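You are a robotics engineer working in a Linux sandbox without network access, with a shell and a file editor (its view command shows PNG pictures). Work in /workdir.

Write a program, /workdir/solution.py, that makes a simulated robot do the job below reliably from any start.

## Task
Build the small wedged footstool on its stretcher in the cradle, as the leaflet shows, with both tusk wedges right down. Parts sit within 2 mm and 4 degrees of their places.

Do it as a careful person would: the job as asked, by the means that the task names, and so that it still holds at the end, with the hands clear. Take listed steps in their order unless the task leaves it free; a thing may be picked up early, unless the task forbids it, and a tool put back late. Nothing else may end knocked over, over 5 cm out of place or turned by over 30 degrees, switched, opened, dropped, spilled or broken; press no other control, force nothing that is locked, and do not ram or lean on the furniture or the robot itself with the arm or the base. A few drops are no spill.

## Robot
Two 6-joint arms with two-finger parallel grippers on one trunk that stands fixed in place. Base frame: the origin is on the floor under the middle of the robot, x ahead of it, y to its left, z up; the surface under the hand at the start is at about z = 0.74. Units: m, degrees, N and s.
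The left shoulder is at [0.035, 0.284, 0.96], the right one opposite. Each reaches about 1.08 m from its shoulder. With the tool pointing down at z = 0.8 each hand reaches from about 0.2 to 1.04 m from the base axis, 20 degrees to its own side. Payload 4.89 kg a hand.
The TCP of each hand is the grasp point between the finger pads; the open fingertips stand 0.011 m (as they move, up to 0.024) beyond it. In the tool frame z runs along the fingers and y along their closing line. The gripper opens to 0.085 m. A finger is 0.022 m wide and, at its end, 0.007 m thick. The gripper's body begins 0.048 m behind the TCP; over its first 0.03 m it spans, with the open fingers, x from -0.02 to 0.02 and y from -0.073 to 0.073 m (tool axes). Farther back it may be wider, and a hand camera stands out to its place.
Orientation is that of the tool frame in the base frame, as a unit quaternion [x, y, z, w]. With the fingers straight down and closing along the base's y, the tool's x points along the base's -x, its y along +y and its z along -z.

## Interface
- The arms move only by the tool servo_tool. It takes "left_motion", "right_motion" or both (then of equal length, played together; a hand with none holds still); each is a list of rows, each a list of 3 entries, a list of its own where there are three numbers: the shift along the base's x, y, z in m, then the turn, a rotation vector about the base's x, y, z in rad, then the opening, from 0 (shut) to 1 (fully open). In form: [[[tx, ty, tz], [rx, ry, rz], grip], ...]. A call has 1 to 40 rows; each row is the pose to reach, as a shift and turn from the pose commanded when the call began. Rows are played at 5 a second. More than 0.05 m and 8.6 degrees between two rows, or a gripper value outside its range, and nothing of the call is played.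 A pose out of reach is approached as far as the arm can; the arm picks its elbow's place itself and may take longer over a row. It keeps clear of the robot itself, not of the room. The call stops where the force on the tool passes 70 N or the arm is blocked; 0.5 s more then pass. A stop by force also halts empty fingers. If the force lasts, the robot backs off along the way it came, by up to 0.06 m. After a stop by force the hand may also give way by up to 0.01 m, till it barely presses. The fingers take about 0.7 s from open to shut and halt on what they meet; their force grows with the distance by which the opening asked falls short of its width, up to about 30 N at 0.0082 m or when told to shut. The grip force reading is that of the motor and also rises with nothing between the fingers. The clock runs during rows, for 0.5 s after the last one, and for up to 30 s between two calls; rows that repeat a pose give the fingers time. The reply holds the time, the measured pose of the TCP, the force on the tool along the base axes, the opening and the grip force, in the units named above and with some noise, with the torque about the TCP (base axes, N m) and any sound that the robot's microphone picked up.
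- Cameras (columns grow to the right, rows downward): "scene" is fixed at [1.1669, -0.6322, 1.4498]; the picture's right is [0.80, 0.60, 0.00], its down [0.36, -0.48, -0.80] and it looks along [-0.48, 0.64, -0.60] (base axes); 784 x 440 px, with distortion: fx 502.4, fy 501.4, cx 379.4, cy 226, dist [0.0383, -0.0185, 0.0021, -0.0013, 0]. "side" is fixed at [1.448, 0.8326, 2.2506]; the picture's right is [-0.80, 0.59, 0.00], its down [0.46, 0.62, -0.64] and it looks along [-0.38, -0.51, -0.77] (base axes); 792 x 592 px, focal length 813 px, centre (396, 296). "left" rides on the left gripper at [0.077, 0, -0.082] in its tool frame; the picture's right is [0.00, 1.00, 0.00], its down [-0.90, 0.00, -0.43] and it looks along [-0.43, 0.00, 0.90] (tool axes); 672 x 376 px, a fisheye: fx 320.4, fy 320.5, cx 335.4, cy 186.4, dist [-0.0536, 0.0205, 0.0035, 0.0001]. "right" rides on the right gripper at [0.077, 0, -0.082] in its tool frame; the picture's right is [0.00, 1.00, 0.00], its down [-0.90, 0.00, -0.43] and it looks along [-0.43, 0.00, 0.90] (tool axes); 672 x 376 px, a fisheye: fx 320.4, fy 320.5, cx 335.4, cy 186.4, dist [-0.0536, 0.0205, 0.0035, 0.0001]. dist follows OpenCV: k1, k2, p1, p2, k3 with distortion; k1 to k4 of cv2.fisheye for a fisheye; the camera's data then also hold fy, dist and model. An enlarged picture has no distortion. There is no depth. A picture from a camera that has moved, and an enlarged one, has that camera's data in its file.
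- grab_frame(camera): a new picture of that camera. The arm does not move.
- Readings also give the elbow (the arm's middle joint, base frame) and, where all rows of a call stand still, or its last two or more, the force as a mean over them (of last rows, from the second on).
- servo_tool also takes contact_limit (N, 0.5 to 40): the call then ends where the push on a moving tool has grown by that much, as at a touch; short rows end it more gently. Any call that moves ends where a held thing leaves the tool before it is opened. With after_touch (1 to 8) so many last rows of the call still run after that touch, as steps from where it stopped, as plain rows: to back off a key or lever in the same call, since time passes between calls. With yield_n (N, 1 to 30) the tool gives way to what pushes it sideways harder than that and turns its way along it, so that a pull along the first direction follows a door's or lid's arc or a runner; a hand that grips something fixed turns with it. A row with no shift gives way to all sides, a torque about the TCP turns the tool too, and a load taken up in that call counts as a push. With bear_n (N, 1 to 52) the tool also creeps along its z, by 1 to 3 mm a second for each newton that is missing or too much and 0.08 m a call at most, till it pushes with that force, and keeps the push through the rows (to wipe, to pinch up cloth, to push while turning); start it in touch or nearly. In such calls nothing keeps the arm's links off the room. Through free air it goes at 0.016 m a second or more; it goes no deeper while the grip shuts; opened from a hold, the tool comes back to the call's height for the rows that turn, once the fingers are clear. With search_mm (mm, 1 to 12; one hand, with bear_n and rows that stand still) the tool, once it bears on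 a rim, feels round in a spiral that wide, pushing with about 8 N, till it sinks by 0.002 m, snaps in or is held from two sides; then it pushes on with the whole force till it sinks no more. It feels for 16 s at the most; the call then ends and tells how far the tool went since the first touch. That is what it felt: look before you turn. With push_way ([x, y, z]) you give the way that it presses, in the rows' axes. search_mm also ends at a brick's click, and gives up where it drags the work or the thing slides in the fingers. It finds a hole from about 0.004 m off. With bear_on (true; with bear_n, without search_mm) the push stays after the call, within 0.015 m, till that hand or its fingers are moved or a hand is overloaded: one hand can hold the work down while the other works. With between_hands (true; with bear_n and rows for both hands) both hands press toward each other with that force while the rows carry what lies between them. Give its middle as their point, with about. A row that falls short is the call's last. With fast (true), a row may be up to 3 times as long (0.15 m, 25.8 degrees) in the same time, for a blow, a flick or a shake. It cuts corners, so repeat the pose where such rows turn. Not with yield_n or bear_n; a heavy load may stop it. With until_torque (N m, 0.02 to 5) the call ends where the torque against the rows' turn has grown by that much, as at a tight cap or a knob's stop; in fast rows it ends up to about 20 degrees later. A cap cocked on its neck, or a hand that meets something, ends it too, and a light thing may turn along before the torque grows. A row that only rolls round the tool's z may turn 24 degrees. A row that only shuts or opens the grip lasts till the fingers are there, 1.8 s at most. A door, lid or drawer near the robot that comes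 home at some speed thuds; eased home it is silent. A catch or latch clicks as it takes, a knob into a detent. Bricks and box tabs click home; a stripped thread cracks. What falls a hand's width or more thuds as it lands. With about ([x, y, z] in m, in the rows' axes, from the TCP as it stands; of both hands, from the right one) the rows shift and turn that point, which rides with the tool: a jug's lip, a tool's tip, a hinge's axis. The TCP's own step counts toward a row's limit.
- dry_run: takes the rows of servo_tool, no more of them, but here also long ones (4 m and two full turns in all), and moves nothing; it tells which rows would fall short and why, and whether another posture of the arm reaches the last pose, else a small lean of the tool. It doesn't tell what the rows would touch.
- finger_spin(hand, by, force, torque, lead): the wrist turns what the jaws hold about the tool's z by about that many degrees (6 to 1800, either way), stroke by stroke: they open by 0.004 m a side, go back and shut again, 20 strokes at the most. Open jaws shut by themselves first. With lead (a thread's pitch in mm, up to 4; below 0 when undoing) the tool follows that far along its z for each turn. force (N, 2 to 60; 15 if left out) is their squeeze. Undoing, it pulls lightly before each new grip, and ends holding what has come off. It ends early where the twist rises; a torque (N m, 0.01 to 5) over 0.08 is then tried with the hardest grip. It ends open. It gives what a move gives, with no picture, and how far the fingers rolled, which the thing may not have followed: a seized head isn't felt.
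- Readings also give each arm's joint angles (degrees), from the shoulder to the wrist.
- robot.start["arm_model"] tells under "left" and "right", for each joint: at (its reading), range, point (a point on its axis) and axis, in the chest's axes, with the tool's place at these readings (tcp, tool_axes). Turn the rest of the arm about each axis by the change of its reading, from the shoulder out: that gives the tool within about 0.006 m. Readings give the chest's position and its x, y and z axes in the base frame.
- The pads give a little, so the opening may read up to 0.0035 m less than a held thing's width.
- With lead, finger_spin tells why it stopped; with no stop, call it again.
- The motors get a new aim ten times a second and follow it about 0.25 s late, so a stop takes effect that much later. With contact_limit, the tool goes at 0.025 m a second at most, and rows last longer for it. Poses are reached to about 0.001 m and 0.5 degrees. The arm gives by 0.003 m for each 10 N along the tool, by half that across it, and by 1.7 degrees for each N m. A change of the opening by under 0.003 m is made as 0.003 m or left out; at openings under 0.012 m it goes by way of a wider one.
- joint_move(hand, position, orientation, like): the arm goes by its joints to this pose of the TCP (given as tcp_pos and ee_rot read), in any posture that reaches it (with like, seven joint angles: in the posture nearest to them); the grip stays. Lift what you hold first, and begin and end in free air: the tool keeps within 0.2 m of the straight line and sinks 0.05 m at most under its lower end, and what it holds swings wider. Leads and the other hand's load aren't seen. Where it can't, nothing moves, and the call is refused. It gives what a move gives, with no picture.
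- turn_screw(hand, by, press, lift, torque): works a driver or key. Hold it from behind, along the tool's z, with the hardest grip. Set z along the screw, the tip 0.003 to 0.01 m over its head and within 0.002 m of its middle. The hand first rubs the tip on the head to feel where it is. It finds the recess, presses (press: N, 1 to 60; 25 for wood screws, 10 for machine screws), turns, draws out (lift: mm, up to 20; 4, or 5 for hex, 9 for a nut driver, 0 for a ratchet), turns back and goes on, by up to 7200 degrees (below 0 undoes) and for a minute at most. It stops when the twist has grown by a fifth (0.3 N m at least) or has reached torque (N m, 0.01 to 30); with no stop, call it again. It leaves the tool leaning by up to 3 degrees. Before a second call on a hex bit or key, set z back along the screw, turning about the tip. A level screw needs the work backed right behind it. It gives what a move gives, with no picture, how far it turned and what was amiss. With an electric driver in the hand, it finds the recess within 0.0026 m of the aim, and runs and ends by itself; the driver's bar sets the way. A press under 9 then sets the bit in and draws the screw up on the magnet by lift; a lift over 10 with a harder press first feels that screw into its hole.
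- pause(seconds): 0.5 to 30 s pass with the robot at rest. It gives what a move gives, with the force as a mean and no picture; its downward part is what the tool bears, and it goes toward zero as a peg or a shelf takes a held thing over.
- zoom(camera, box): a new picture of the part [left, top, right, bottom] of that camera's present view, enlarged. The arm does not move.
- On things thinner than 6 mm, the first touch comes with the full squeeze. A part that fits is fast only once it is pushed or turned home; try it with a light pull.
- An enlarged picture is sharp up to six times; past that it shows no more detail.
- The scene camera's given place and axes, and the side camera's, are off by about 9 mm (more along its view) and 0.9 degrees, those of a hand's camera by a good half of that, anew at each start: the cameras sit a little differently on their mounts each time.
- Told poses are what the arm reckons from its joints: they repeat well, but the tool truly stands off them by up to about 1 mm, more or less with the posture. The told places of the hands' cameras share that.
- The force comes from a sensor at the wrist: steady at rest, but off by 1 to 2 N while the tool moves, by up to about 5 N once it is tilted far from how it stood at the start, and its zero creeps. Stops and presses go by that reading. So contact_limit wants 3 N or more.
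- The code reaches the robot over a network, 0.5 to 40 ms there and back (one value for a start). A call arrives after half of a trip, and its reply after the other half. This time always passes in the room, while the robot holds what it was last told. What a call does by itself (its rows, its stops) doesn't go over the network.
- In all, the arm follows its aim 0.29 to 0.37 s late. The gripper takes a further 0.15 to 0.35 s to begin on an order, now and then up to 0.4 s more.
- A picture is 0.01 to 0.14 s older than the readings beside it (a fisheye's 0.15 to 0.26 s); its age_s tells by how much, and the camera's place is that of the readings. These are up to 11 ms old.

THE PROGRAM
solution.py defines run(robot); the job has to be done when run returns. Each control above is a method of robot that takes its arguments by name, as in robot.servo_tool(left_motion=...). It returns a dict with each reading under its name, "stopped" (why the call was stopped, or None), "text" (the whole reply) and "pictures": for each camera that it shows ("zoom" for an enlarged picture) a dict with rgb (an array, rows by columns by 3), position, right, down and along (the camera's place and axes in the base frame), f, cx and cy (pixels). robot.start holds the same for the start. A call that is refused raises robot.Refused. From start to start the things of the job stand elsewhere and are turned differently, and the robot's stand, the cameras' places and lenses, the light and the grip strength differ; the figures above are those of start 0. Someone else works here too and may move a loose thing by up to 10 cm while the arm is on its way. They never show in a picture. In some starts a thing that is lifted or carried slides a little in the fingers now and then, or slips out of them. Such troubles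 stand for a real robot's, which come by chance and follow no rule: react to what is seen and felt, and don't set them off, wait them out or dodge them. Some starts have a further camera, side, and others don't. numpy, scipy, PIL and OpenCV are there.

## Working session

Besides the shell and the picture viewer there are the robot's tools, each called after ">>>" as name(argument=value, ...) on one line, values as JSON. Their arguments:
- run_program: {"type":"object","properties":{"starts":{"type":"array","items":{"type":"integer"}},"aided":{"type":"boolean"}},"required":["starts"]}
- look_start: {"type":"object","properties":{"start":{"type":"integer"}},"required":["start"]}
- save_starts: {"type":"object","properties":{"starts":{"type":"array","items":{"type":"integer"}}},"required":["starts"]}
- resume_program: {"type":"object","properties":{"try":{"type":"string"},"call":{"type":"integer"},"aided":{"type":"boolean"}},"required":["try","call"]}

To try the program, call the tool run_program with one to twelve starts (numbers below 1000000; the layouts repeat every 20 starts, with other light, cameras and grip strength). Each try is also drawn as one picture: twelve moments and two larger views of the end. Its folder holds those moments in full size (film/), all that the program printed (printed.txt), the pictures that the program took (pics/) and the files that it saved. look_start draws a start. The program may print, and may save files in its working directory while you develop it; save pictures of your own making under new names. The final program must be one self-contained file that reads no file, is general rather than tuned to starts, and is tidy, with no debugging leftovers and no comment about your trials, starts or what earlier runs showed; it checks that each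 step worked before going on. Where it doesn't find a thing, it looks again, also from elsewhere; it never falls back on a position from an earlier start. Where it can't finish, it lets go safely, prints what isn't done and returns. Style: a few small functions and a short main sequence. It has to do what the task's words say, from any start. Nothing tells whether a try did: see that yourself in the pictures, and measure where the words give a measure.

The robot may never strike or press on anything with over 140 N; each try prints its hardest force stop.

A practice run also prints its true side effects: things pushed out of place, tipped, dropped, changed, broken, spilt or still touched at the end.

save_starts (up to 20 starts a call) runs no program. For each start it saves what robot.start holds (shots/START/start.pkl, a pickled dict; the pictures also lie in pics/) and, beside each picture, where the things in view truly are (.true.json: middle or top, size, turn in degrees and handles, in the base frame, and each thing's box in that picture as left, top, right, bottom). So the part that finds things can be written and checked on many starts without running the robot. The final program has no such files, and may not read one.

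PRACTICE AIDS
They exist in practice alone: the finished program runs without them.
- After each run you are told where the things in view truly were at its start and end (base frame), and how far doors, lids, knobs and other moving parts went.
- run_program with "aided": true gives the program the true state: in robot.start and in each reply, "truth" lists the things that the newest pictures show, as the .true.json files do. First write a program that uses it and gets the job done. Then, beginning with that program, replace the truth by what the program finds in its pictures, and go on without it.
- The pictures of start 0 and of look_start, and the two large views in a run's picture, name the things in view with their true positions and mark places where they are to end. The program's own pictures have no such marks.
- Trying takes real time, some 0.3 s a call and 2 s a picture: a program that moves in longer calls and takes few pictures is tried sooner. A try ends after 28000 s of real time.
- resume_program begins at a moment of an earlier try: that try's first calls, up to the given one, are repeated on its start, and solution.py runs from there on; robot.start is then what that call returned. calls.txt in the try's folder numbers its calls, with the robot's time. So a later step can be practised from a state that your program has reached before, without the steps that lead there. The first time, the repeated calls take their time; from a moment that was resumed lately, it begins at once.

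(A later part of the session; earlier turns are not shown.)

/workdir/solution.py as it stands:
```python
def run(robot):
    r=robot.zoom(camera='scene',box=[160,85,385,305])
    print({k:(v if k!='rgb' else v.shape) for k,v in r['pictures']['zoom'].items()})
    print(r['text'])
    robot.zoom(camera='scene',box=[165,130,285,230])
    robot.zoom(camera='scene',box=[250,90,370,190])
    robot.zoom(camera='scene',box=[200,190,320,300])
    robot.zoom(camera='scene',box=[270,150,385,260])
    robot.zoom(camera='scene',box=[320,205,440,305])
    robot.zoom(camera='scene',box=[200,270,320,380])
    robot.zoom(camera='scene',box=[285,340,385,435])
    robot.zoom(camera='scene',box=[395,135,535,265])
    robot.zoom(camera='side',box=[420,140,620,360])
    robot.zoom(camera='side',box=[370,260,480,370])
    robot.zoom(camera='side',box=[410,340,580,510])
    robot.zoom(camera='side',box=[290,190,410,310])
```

View /workdir/tmp/a.png

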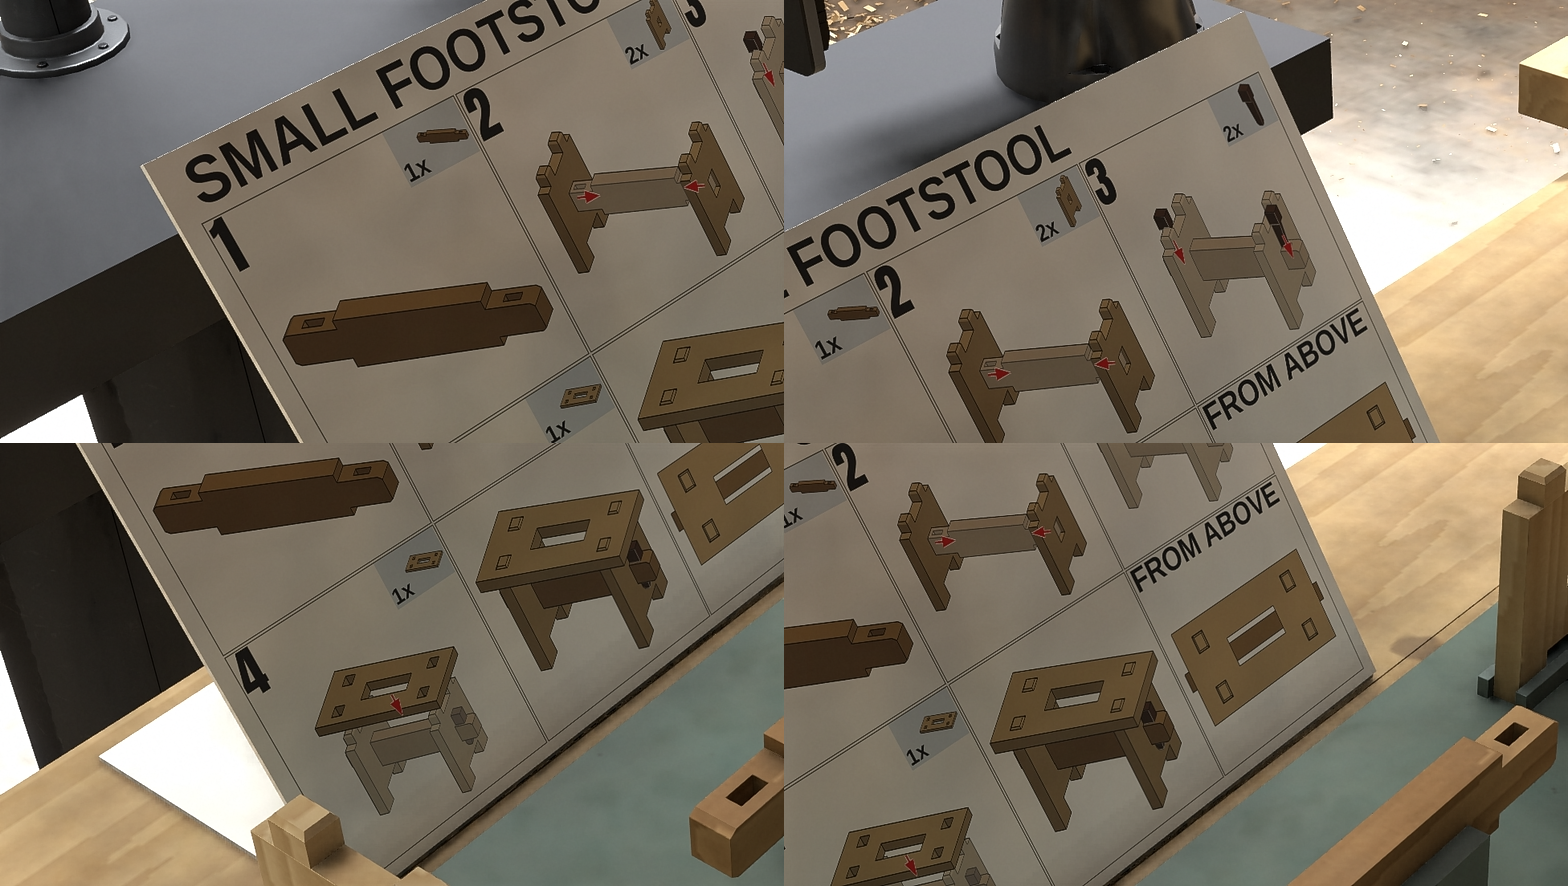

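View /workdir/tmp/b.png

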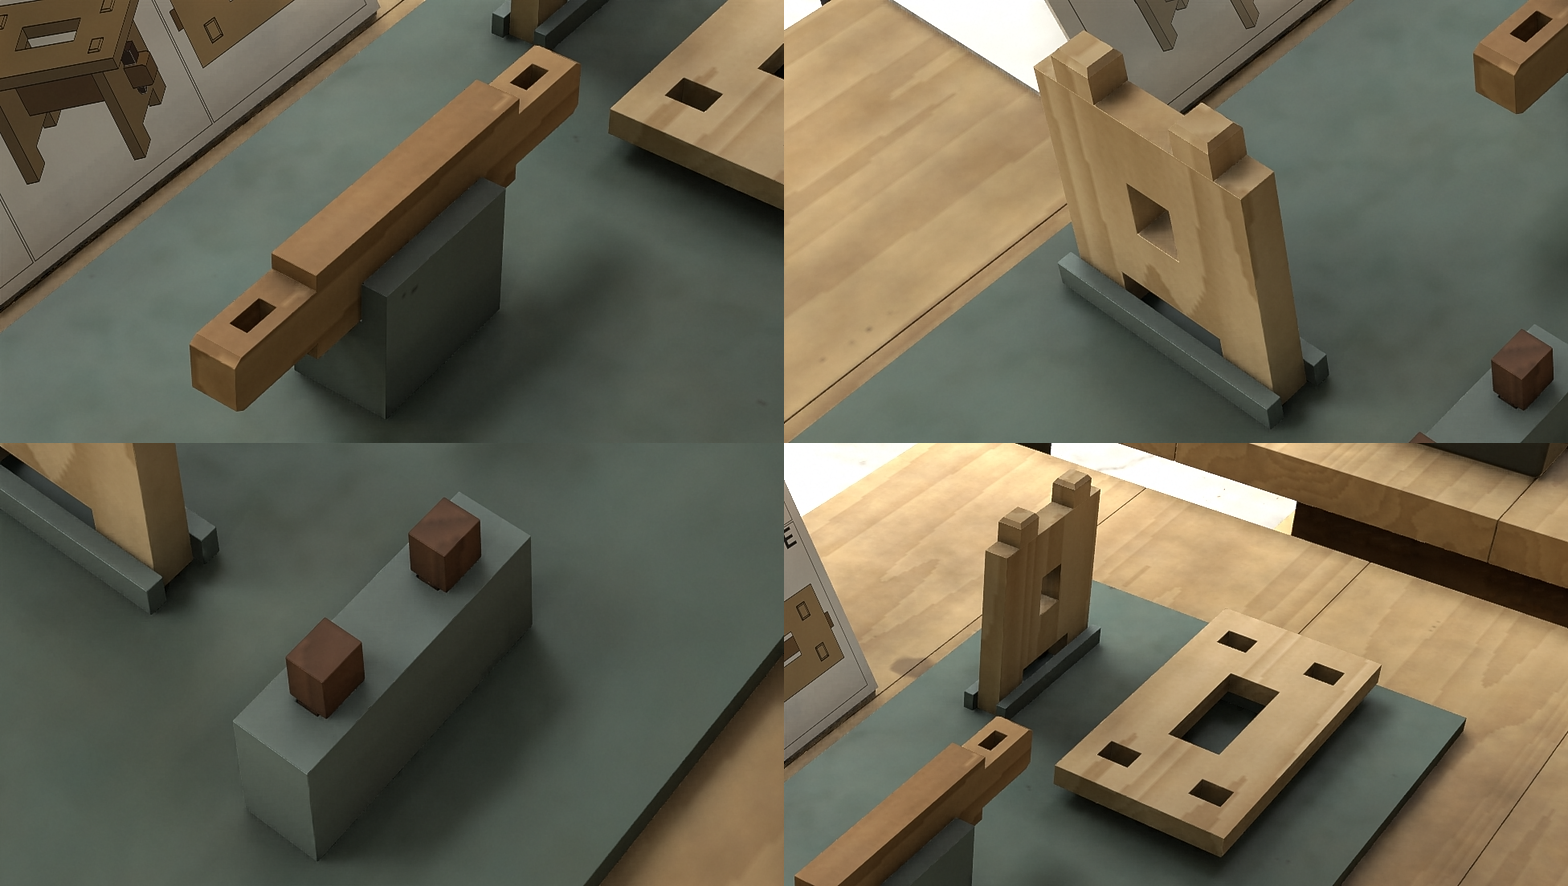

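View /workdir/tmp/c.png

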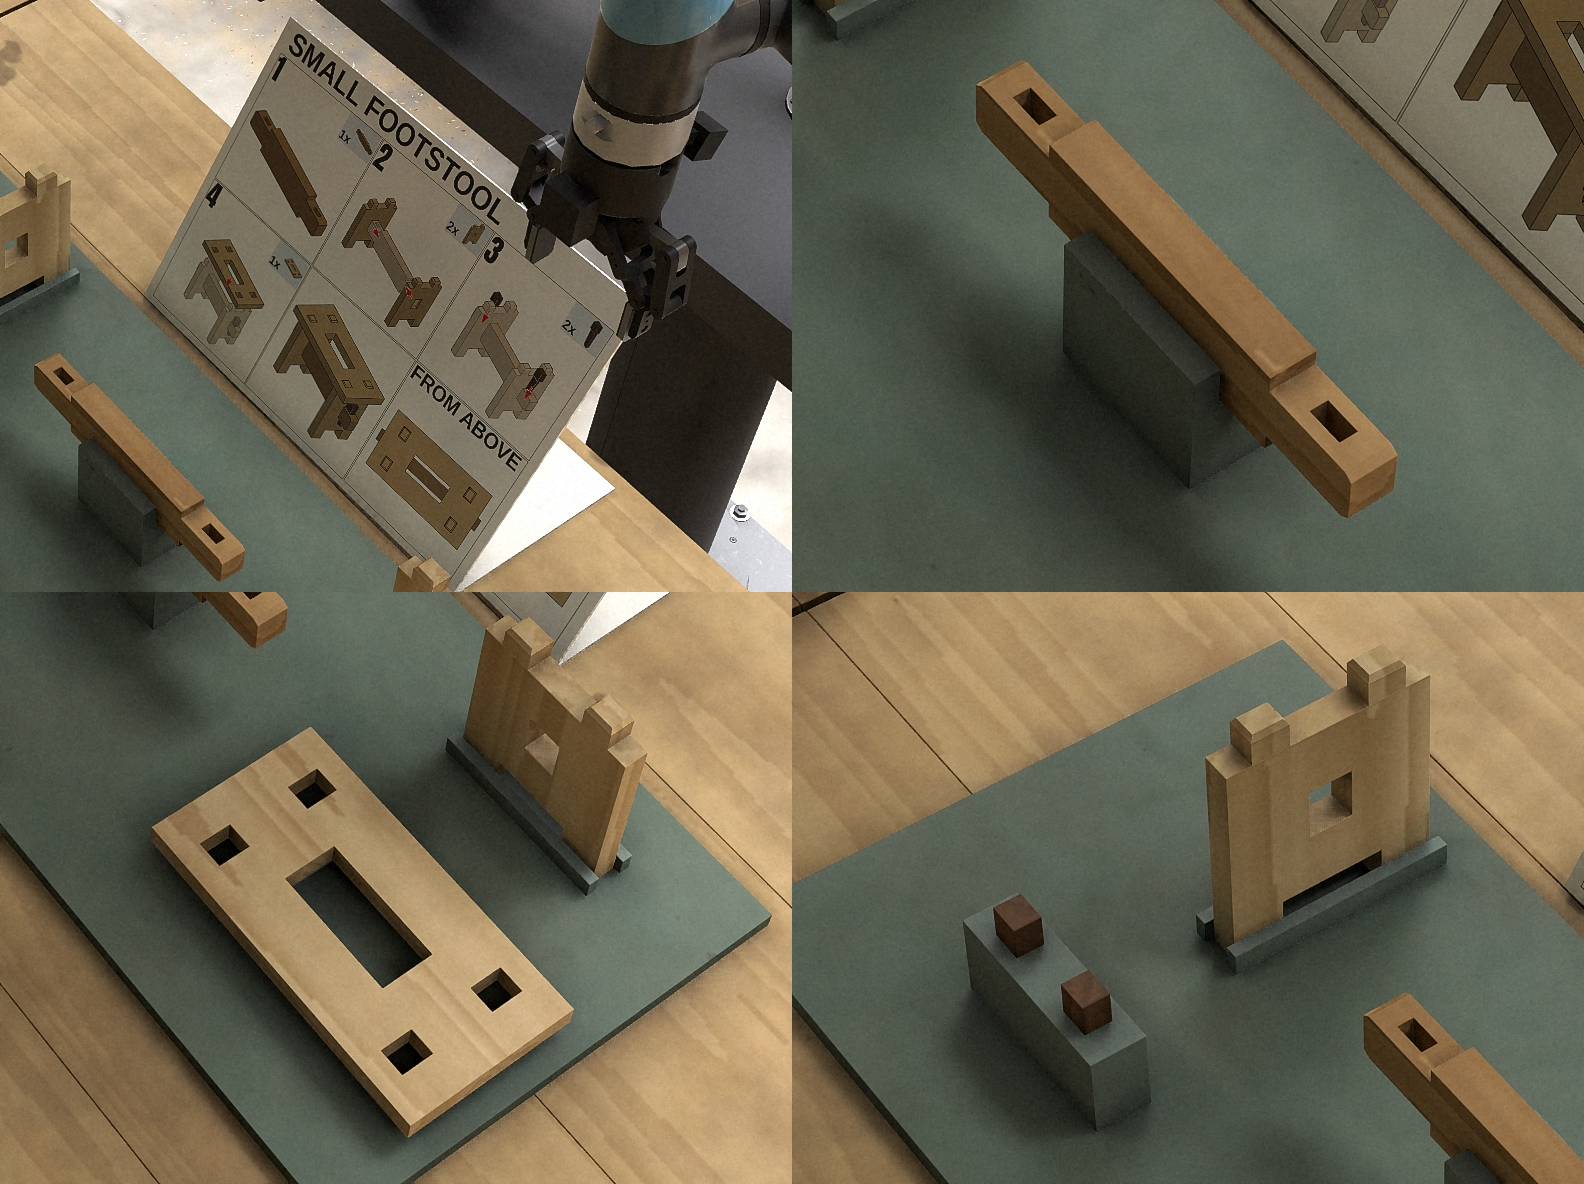

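View /workdir/runs/002_start0/film.png

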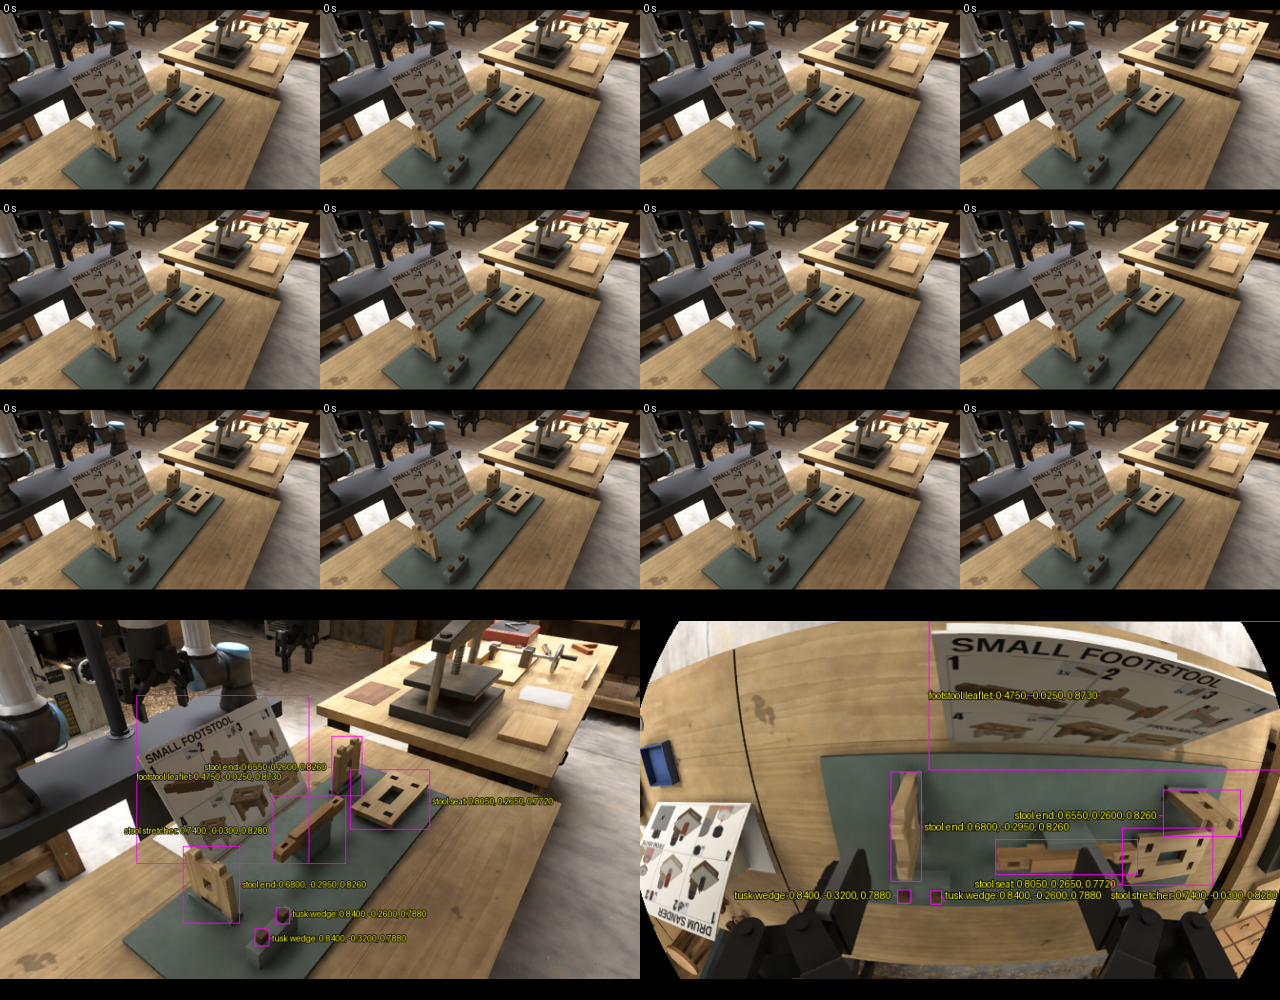

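```bash
cd /workdir; python3 -c "
import cv2,numpy as np
ims=[cv2.imread(f'shots/{s}/pics/000_{c}.png') for s,c in [(1,'left'),(2,'right'),(4,'left'),(7,'right'),(11,'left'),(14,'right'),(19,'left'),(12,'left'),(16,'right')]]
cv2.imwrite('tmp/a.jpg',np.vstack([np.hstack(ims[i*3:i*3+3]) for i in range(3)]))
"
```

```text
(no output)
```

View /workdir/tmp/a.jpg

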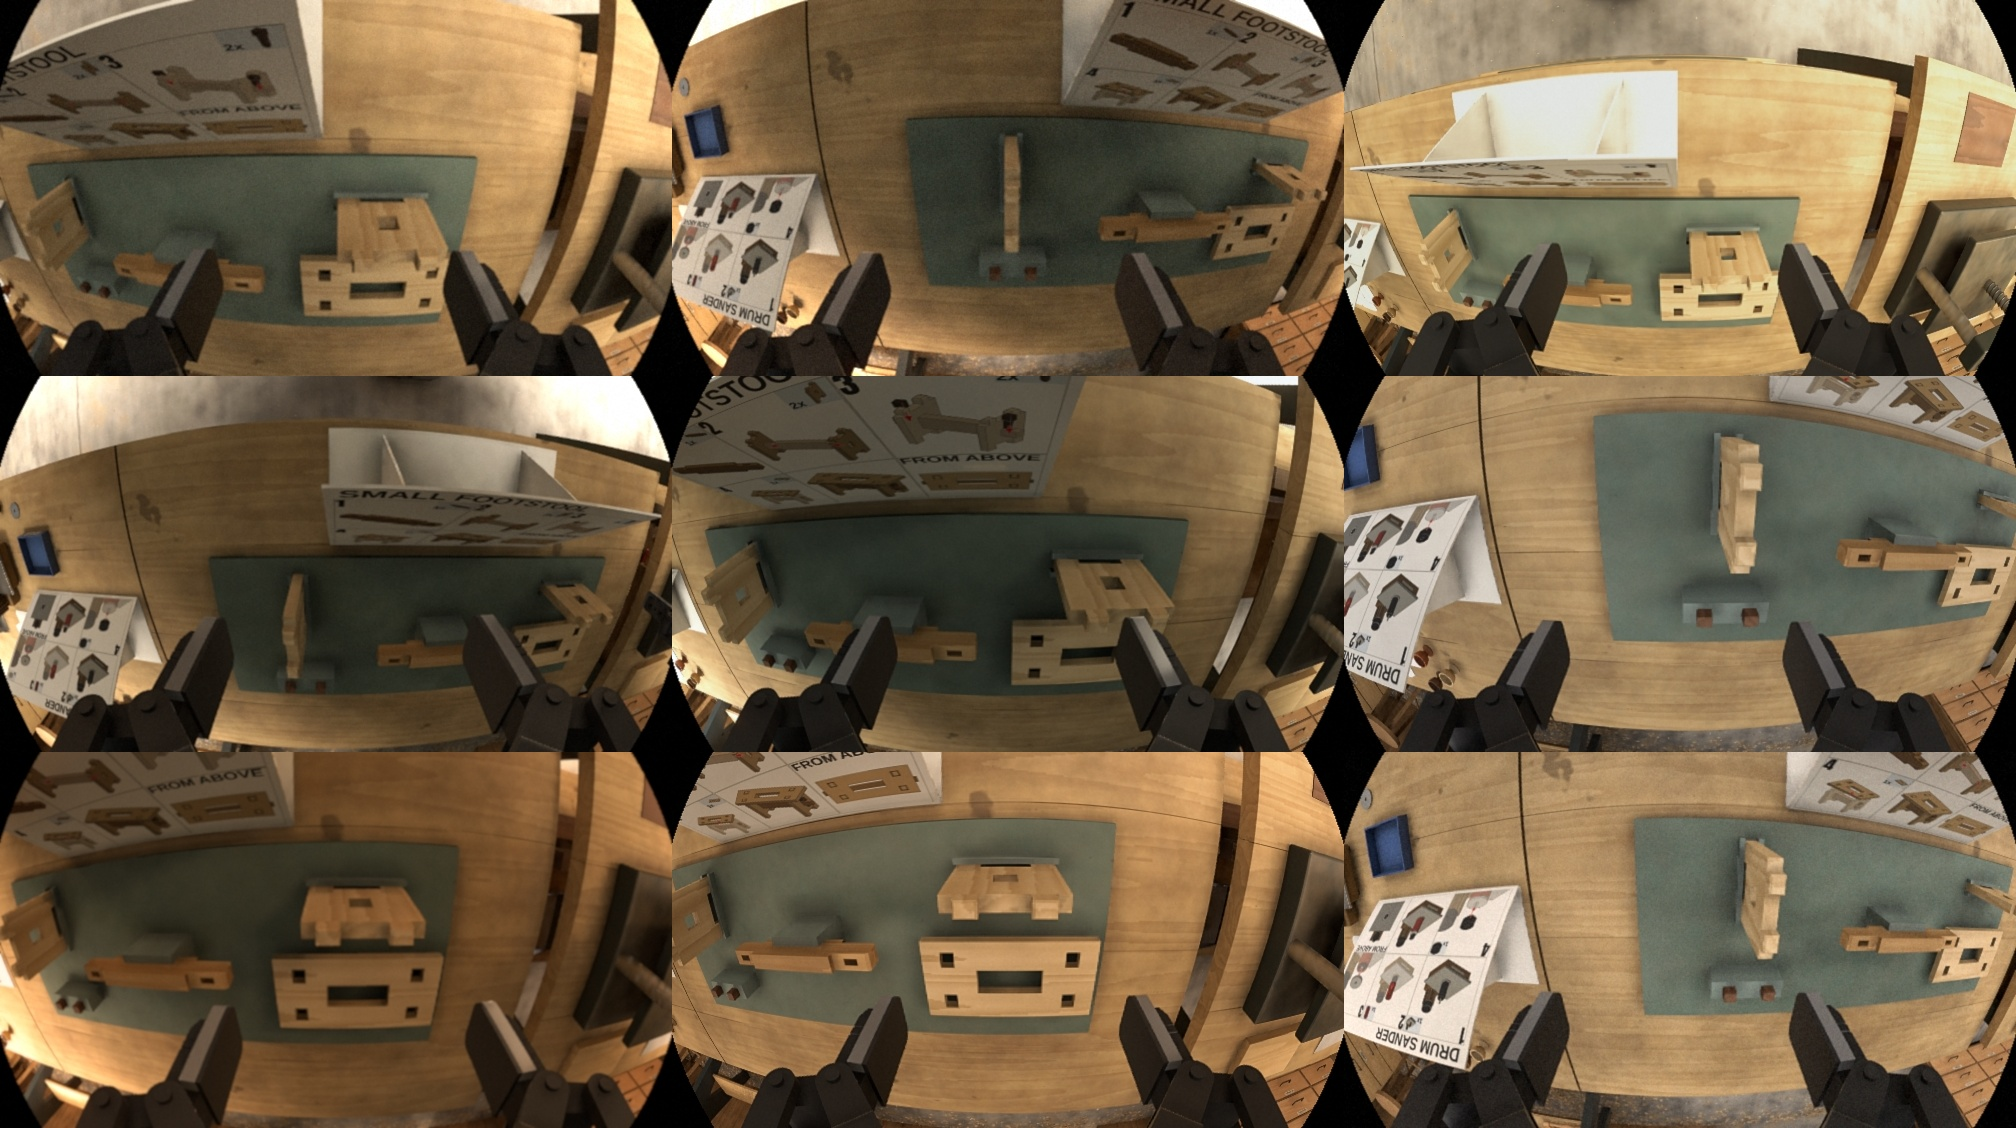

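```bash
cd /workdir; mkdir -p dev; cat > dev/x_base.py <<'E'
import numpy as np, pickle, time
from scipy.spatial.transform import Rotation as Rot
np.set_printoptions(precision=4,suppress=True,linewidth=200)
DOWN=Rot.from_quat([0,1,0,0])
def ori(yaw=0,pitch=0,roll=0):
    return Rot.from_euler('z',yaw,degrees=True)*DOWN*Rot.from_euler('yx',[pitch,roll],degrees=True)
class Arm:
    def __init__(s,robot,side):
        s.robot=robot; s.side=side; s.take(robot.start); s.grip=min(1,s.gap/0.085) if robot.start[side+'_grip_force']<5 else 0
        s.cp=s.p.copy(); s.cr=s.r
    def take(s,r):
        s.last=r; s.p=np.array(r[s.side+'_tcp_pos']); s.r=Rot.from_quat(r[s.side+'_ee_rot']); s.f=np.array(r[s.side+'_wrist_force']); s.m=np.array(r[s.side+'_moment']); s.gap=r[s.side+'_finger_gap']
    def log(s,tag=''):
        r=s.last
        print(tag,s.side,'t',r['time_s'],'p',s.p,'err mm',((s.p-s.cp)*1e3).round(1),'deg',np.degrees((s.r*s.cr.inv()).as_rotvec()).round(2),'F',s.f,'M',s.m,'gap',s.gap,r[s.side+'_grip_force'],r['stopped'])
    def go(s,p=None,r=None,grip=None,step=0.04,hold=2,tag='',**kw):
        p=s.cp if p is None else np.array(p,float); r=s.cr if r is None else r
        if grip is not None: s.grip=grip
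        d=p-s.cp; w=(r*s.cr.inv()).as_rotvec()
        n=int(max(1,np.ceil(np.linalg.norm(d)/step),np.ceil(np.linalg.norm(w)/np.radians(8))))
        n=min(n,40-hold)
        rows=[[list(d*k/n),list(w*k/n),s.grip] for k in list(range(1,n+1))+[n]*hold]
        res=s.robot.servo_tool(**{s.side+'_motion':rows},**kw)
        s.take(res); s.cp=p; s.cr=r; s.log(tag)
        if res['stopped']: s.cp=s.p.copy()
        return res
    def cam(s,c,r):
        s.go(np.array(c)-r.apply([0.077,0,-0.082]),r)
    def look(s,t,dist,r):
        s.cam(np.array(t)-dist*r.apply([-0.43,0,0.903]),r)
    def zoom(s,k=2,cx=336,cy=170):
        return s.robot.zoom(camera=s.side,box=[cx-336/k,cy-188/k,cx+336/k,cy+188/k])
def zoomat(robot,cam,P,k=6):
    p=robot.start['pictures'][cam] if cam in robot.start.get('pictures',{}) else CAMS.setdefault(cam,None) or CAMS.__setitem__(cam,robot.grab_frame(camera=cam)['pictures'][cam]) or CAMS[cam]
    d=np.array(P)-p['position']; z=d@p['along']; u=p['cx']+p['f']*(d@p['right'])/z; v=p['cy']+p['f']*(d@p['down'])/z
    h,w=p['rgb'].shape[:2]
    return robot.zoom(camera=cam,box=[u-w/2/k,v-h/2/k,u+w/2/k,v+h/2/k])
CAMS={}
def truth(r):
    t=r.get('truth')
    t=t['things'] if isinstance(t,dict) else t
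    for o in t or []:
        if 'leaflet' not in o['name']: print('   T',o['name'],o['centre'],o['yaw'],o['tilt'],o['foot_top_z'],o['size'])
E
cat dev/x_base.py > solution.py; cat >> solution.py <<'E'
def run(robot):
    L=Arm(robot,'left'); R=Arm(robot,'right')
    r=R.go([0.72,-0.25,1.1]); print(r.keys()); print(r['text']); print(r['pictures'].keys())
    L.go([0.72,0.3,1.1])
    r=R.zoom(1.01,336,188); print({k:(v if k!='rgb' else v.shape) for k,v in r['pictures']['zoom'].items()}); print(r['text']); print(r.keys())
    for t,d,o,k in [([0.68,-0.295,0.84],0.26,ori(0),1.6),([0.68,-0.295,0.84],0.26,ori(90,-20),1.4),([0.68,-0.295,0.84],0.26,ori(45,-20),1.4),([0.68,-0.295,0.84],0.26,ori(135,-20),1.4),
                    ([0.84,-0.29,0.80],0.2,ori(135,-10),2),([0.84,-0.29,0.80],0.2,ori(90,0),2),([0.84,-0.29,0.80],0.2,ori(0,15),2),([0.84,-0.29,0.80],0.2,ori(-70,-15),2),
                    ([0.68,-0.295,0.84],0.26,ori(-90,-20),1.4),
                    ([0.74,-0.03,0.83],0.25,ori(0,15),1.6),([0.74,-0.12,0.83],0.2,ori(45,0),2),([0.74,-0.12,0.83],0.2,ori(90,-20),2),([0.74,-0.08,0.83],0.22,ori(150,-20),1.6)]:
        R.go([R.cp[0],R.cp[1],max(R.cp[2],1.0)])
        R.look(np.array(t)+[0,0,0.1],d,o)
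        R.look(t,d,o); R.zoom(k); print(R.last['right_joint angles'])
    R.go([R.cp[0],R.cp[1],1.1]); R.go([0.72,-0.35,1.1],ori(0))
    for t,d,o,k in [([0.805,0.265,0.78],0.27,ori(0,20),1.6),([0.805,0.265,0.78],0.29,ori(-90,0),1.3),([0.805,0.265,0.78],0.27,ori(-140,-10),1.4),([0.655,0.26,0.84],0.26,ori(-140,-15),1.4),
                    ([0.74,0.06,0.83],0.2,ori(-140,-10),2),([0.74,0.06,0.83],0.2,ori(-90,10),2),([0.74,0.06,0.83],0.2,ori(-30,10),2),([0.805,0.265,0.78],0.29,ori(90,0),1.3),([0.655,0.26,0.84],0.26,ori(90,10),1.4)]:
        L.go([L.cp[0],L.cp[1],max(L.cp[2],1.0)])
        L.look(np.array(t)+[0,0,0.1],d,o)
        L.look(t,d,o); L.zoom(k); print(L.last['left_joint angles'])
    L.go([L.cp[0],L.cp[1],1.1]); L.go([0.72,0.4,1.1],ori(0))
    R.go([0.84,-0.26,0.95],ori(90),grip=0.5)
    R.go([0.84,-0.26,0.828],step=0.02)
    R.go(grip=0,hold=5); R.zoom(2,336,240)
    zoomat(robot,'side',[0.84,-0.26,0.83]); zoomat(robot,'scene',[0.84,-0.26,0.83],4)
    R.go([0.84,-0.26,0.93],step=0.01)
    truth(R.zoom(2,336,240)); robot.grab_frame(camera='right')
    zoomat(robot,'side',[0.84,-0.26,0.91]); zoomat(robot,'scene',[0.84,-0.26,0.91],5)
    R.go([0.84,-0.26,0.96],ori(37))
    zoomat(robot,'side',[0.84,-0.26,0.94]); truth(zoomat(robot,'scene',[0.84,-0.26,0.93],6))
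E
```

```text
(no output)
```

>>> run_program(starts=[0], aided=true)

```text
start 0: the program ran to its end; ended at 153 s after 109 calls; force stops 0; side effects: none; picture: runs/003_start0/film.png
truly, at the start (base frame, m): stool end middle [0.68, -0.295, 0.826], turned 90.0 degrees; stool end middle [0.655, 0.26, 0.826], turned -180.0 degrees; tusk wedge middle [0.84, -0.32, 0.788], turned 90.0 degrees; tusk wedge middle [0.84, -0.26, 0.788], turned 90.0 degrees; stool seat middle [0.805, 0.265, 0.772], turned 90.0 degrees; footstool leaflet middle [0.475, -0.025, 0.873], turned 90.0 degrees; stool stretcher middle [0.74, -0.03, 0.828], turned 90.0 degrees
truly, at the end (base frame, m): stool end middle [0.673, -0.295, 0.826], turned 90.0 degrees; stool end middle [0.655, 0.258, 0.826], turned 180.0 degrees; tusk wedge middle [0.839, -0.322, 0.788], turned 90.0 degrees; tusk wedge middle [0.839, -0.262, 0.788], turned 90.0 degrees; stool seat middle [0.805, 0.263, 0.772], turned 90.0 degrees; stool stretcher middle [0.74, -0.026, 0.828], turned 90.0 degrees; footstool jig board middle [0.76, -0.032, 0.783], turned 90.0 degrees; footstool leaflet middle [0.475, -0.025, 0.873], turned 90.0 degrees
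.6457 0.255  1.0005] err mm [-9.3  2.7  4. ] deg [ 1.56 -0.    0.  ] F [-0.2 -0.5  0.2] M [ 0.07 -0.01  0.  ] gap 0.0852 0.1 None
[-0.4, 15.6, 0.0, 93.6, 109.2, 81.6, 89.6]
 left t 136.6 p [0.6454 0.2553 1.1044] err mm [-9.6  3.   4.4] deg [ 1.56 -0.    0.  ] F [ 0.1 -0.3  0.2] M [ 0.05  0.02 -0.01] gap 0.0852 0.1 None
 left t 140.1 p [0.7107 0.4024 1.1039] err mm [-9.3  2.4  3.9] deg [ 0.   -1.49 -0.11] F [ 0.1 -0.5  0.2] M [0.06 0.02 0.  ] gap 0.0852 0.1 None
 right t 143.5 p [ 0.8355 -0.2674  0.9152] err mm [ -4.5  -7.4 -34.8] deg [ 0.89 -0.08 -3.56] F [ 0.4  0.4 -0.6] M [-0.08  0.04 -0.01] gap 0.0425 0.0 None
 right t 145.9 p [ 0.8355 -0.2676  0.794 ] err mm [ -4.5  -7.6 -34. ] deg [ 0.97 -0.16 -3.56] F [ 0.2  0.2 -0.2] M [-0.04  0.03 -0.01] gap 0.042 0.2 None
 right t 148.3 p [ 0.8387 -0.2684  0.7952] err mm [ -1.3  -8.4 -32.8] deg [ 0.97 -0.49 -2.51] F [10.7 -1.   1.6] M [-0.08  0.18  0.54] gap 0.0329 29.7 None
 right t 151.6 p [ 0.8341 -0.2653  0.8943] err mm [ -5.9  -5.3 -35.7] deg [ 1.62 -0.   -3.08] F [ -1.6   5.8 -20.3] M [0.24 0.06 0.19] gap 0.0319 29.7 None
   T stool end [0.673, -0.285, 0.898] 89.0 6 [0.823, 0.973] [0.018, 0.12, 0.148]
   T stool end [0.654, 0.268, 0.84] 179.0 6 [0.76, 0.92] [0.018, 0.12, 0.148]
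   T tusk wedge [0.833, -0.316, 0.863] 89.0 6 [0.829, 0.898] [0.019, 0.016, 0.067]
   T tusk wedge [0.833, -0.256, 0.857] 89.0 6 [0.823, 0.891] [0.019, 0.016, 0.067]
   T stool seat [0.804, 0.265, 0.786] 89.0 6 [0.765, 0.806] [0.24, 0.124, 0.016]
   T footstool jig board [0.756, -0.027, 0.828] 89.0 6 [0.74, 0.915] [0.86, 0.34, 0.086]
   T stool stretcher [0.736, -0.022, 0.872] 89.0 6 [0.835, 0.91] [0.256, 0.024, 0.048]
 right t 152.7 p [ 0.8357 -0.2677  0.9061] err mm [ -4.3  -7.7 -53.9] deg [ 0.48 -1.07 33.37] F [ 0.7 -0.3 -0.2] M [ 0.05  0.07 -0.02] gap 0.0 22.4 stopped in row 3 (right hand): the held thing left the tool; the commanded pose is now the measured one
   T stool end [0.673, -0.296, 0.826] 90.0 1 [0.752, 0.9] [0.018, 0.12, 0.148]
   T stool end [0.655, 0.258, 0.826] 180.0 0 [0.752, 0.9] [0.018, 0.12, 0.148]
   T tusk wedge [0.839, -0.322, 0.788] 90.0 0 [0.755, 0.822] [0.019, 0.016, 0.067]
   T tusk wedge [0.839, -0.262, 0.788] 90.0 0 [0.755, 0.822] [0.019, 0.016, 0.067]
   T stool seat [0.805, 0.263, 0.772] 90.0 0 [0.764, 0.78] [0.24, 0.124, 0.016]
   T stool stretcher [0.74, -0.026, 0.828] 90.0 0 [0.804, 0.852] [0.256, 0.024, 0.048]
   T footstool jig board [0.76, -0.032, 0.783] 90.0 0 [0.74, 0.826] [0.86, 0.34, 0.086]
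```

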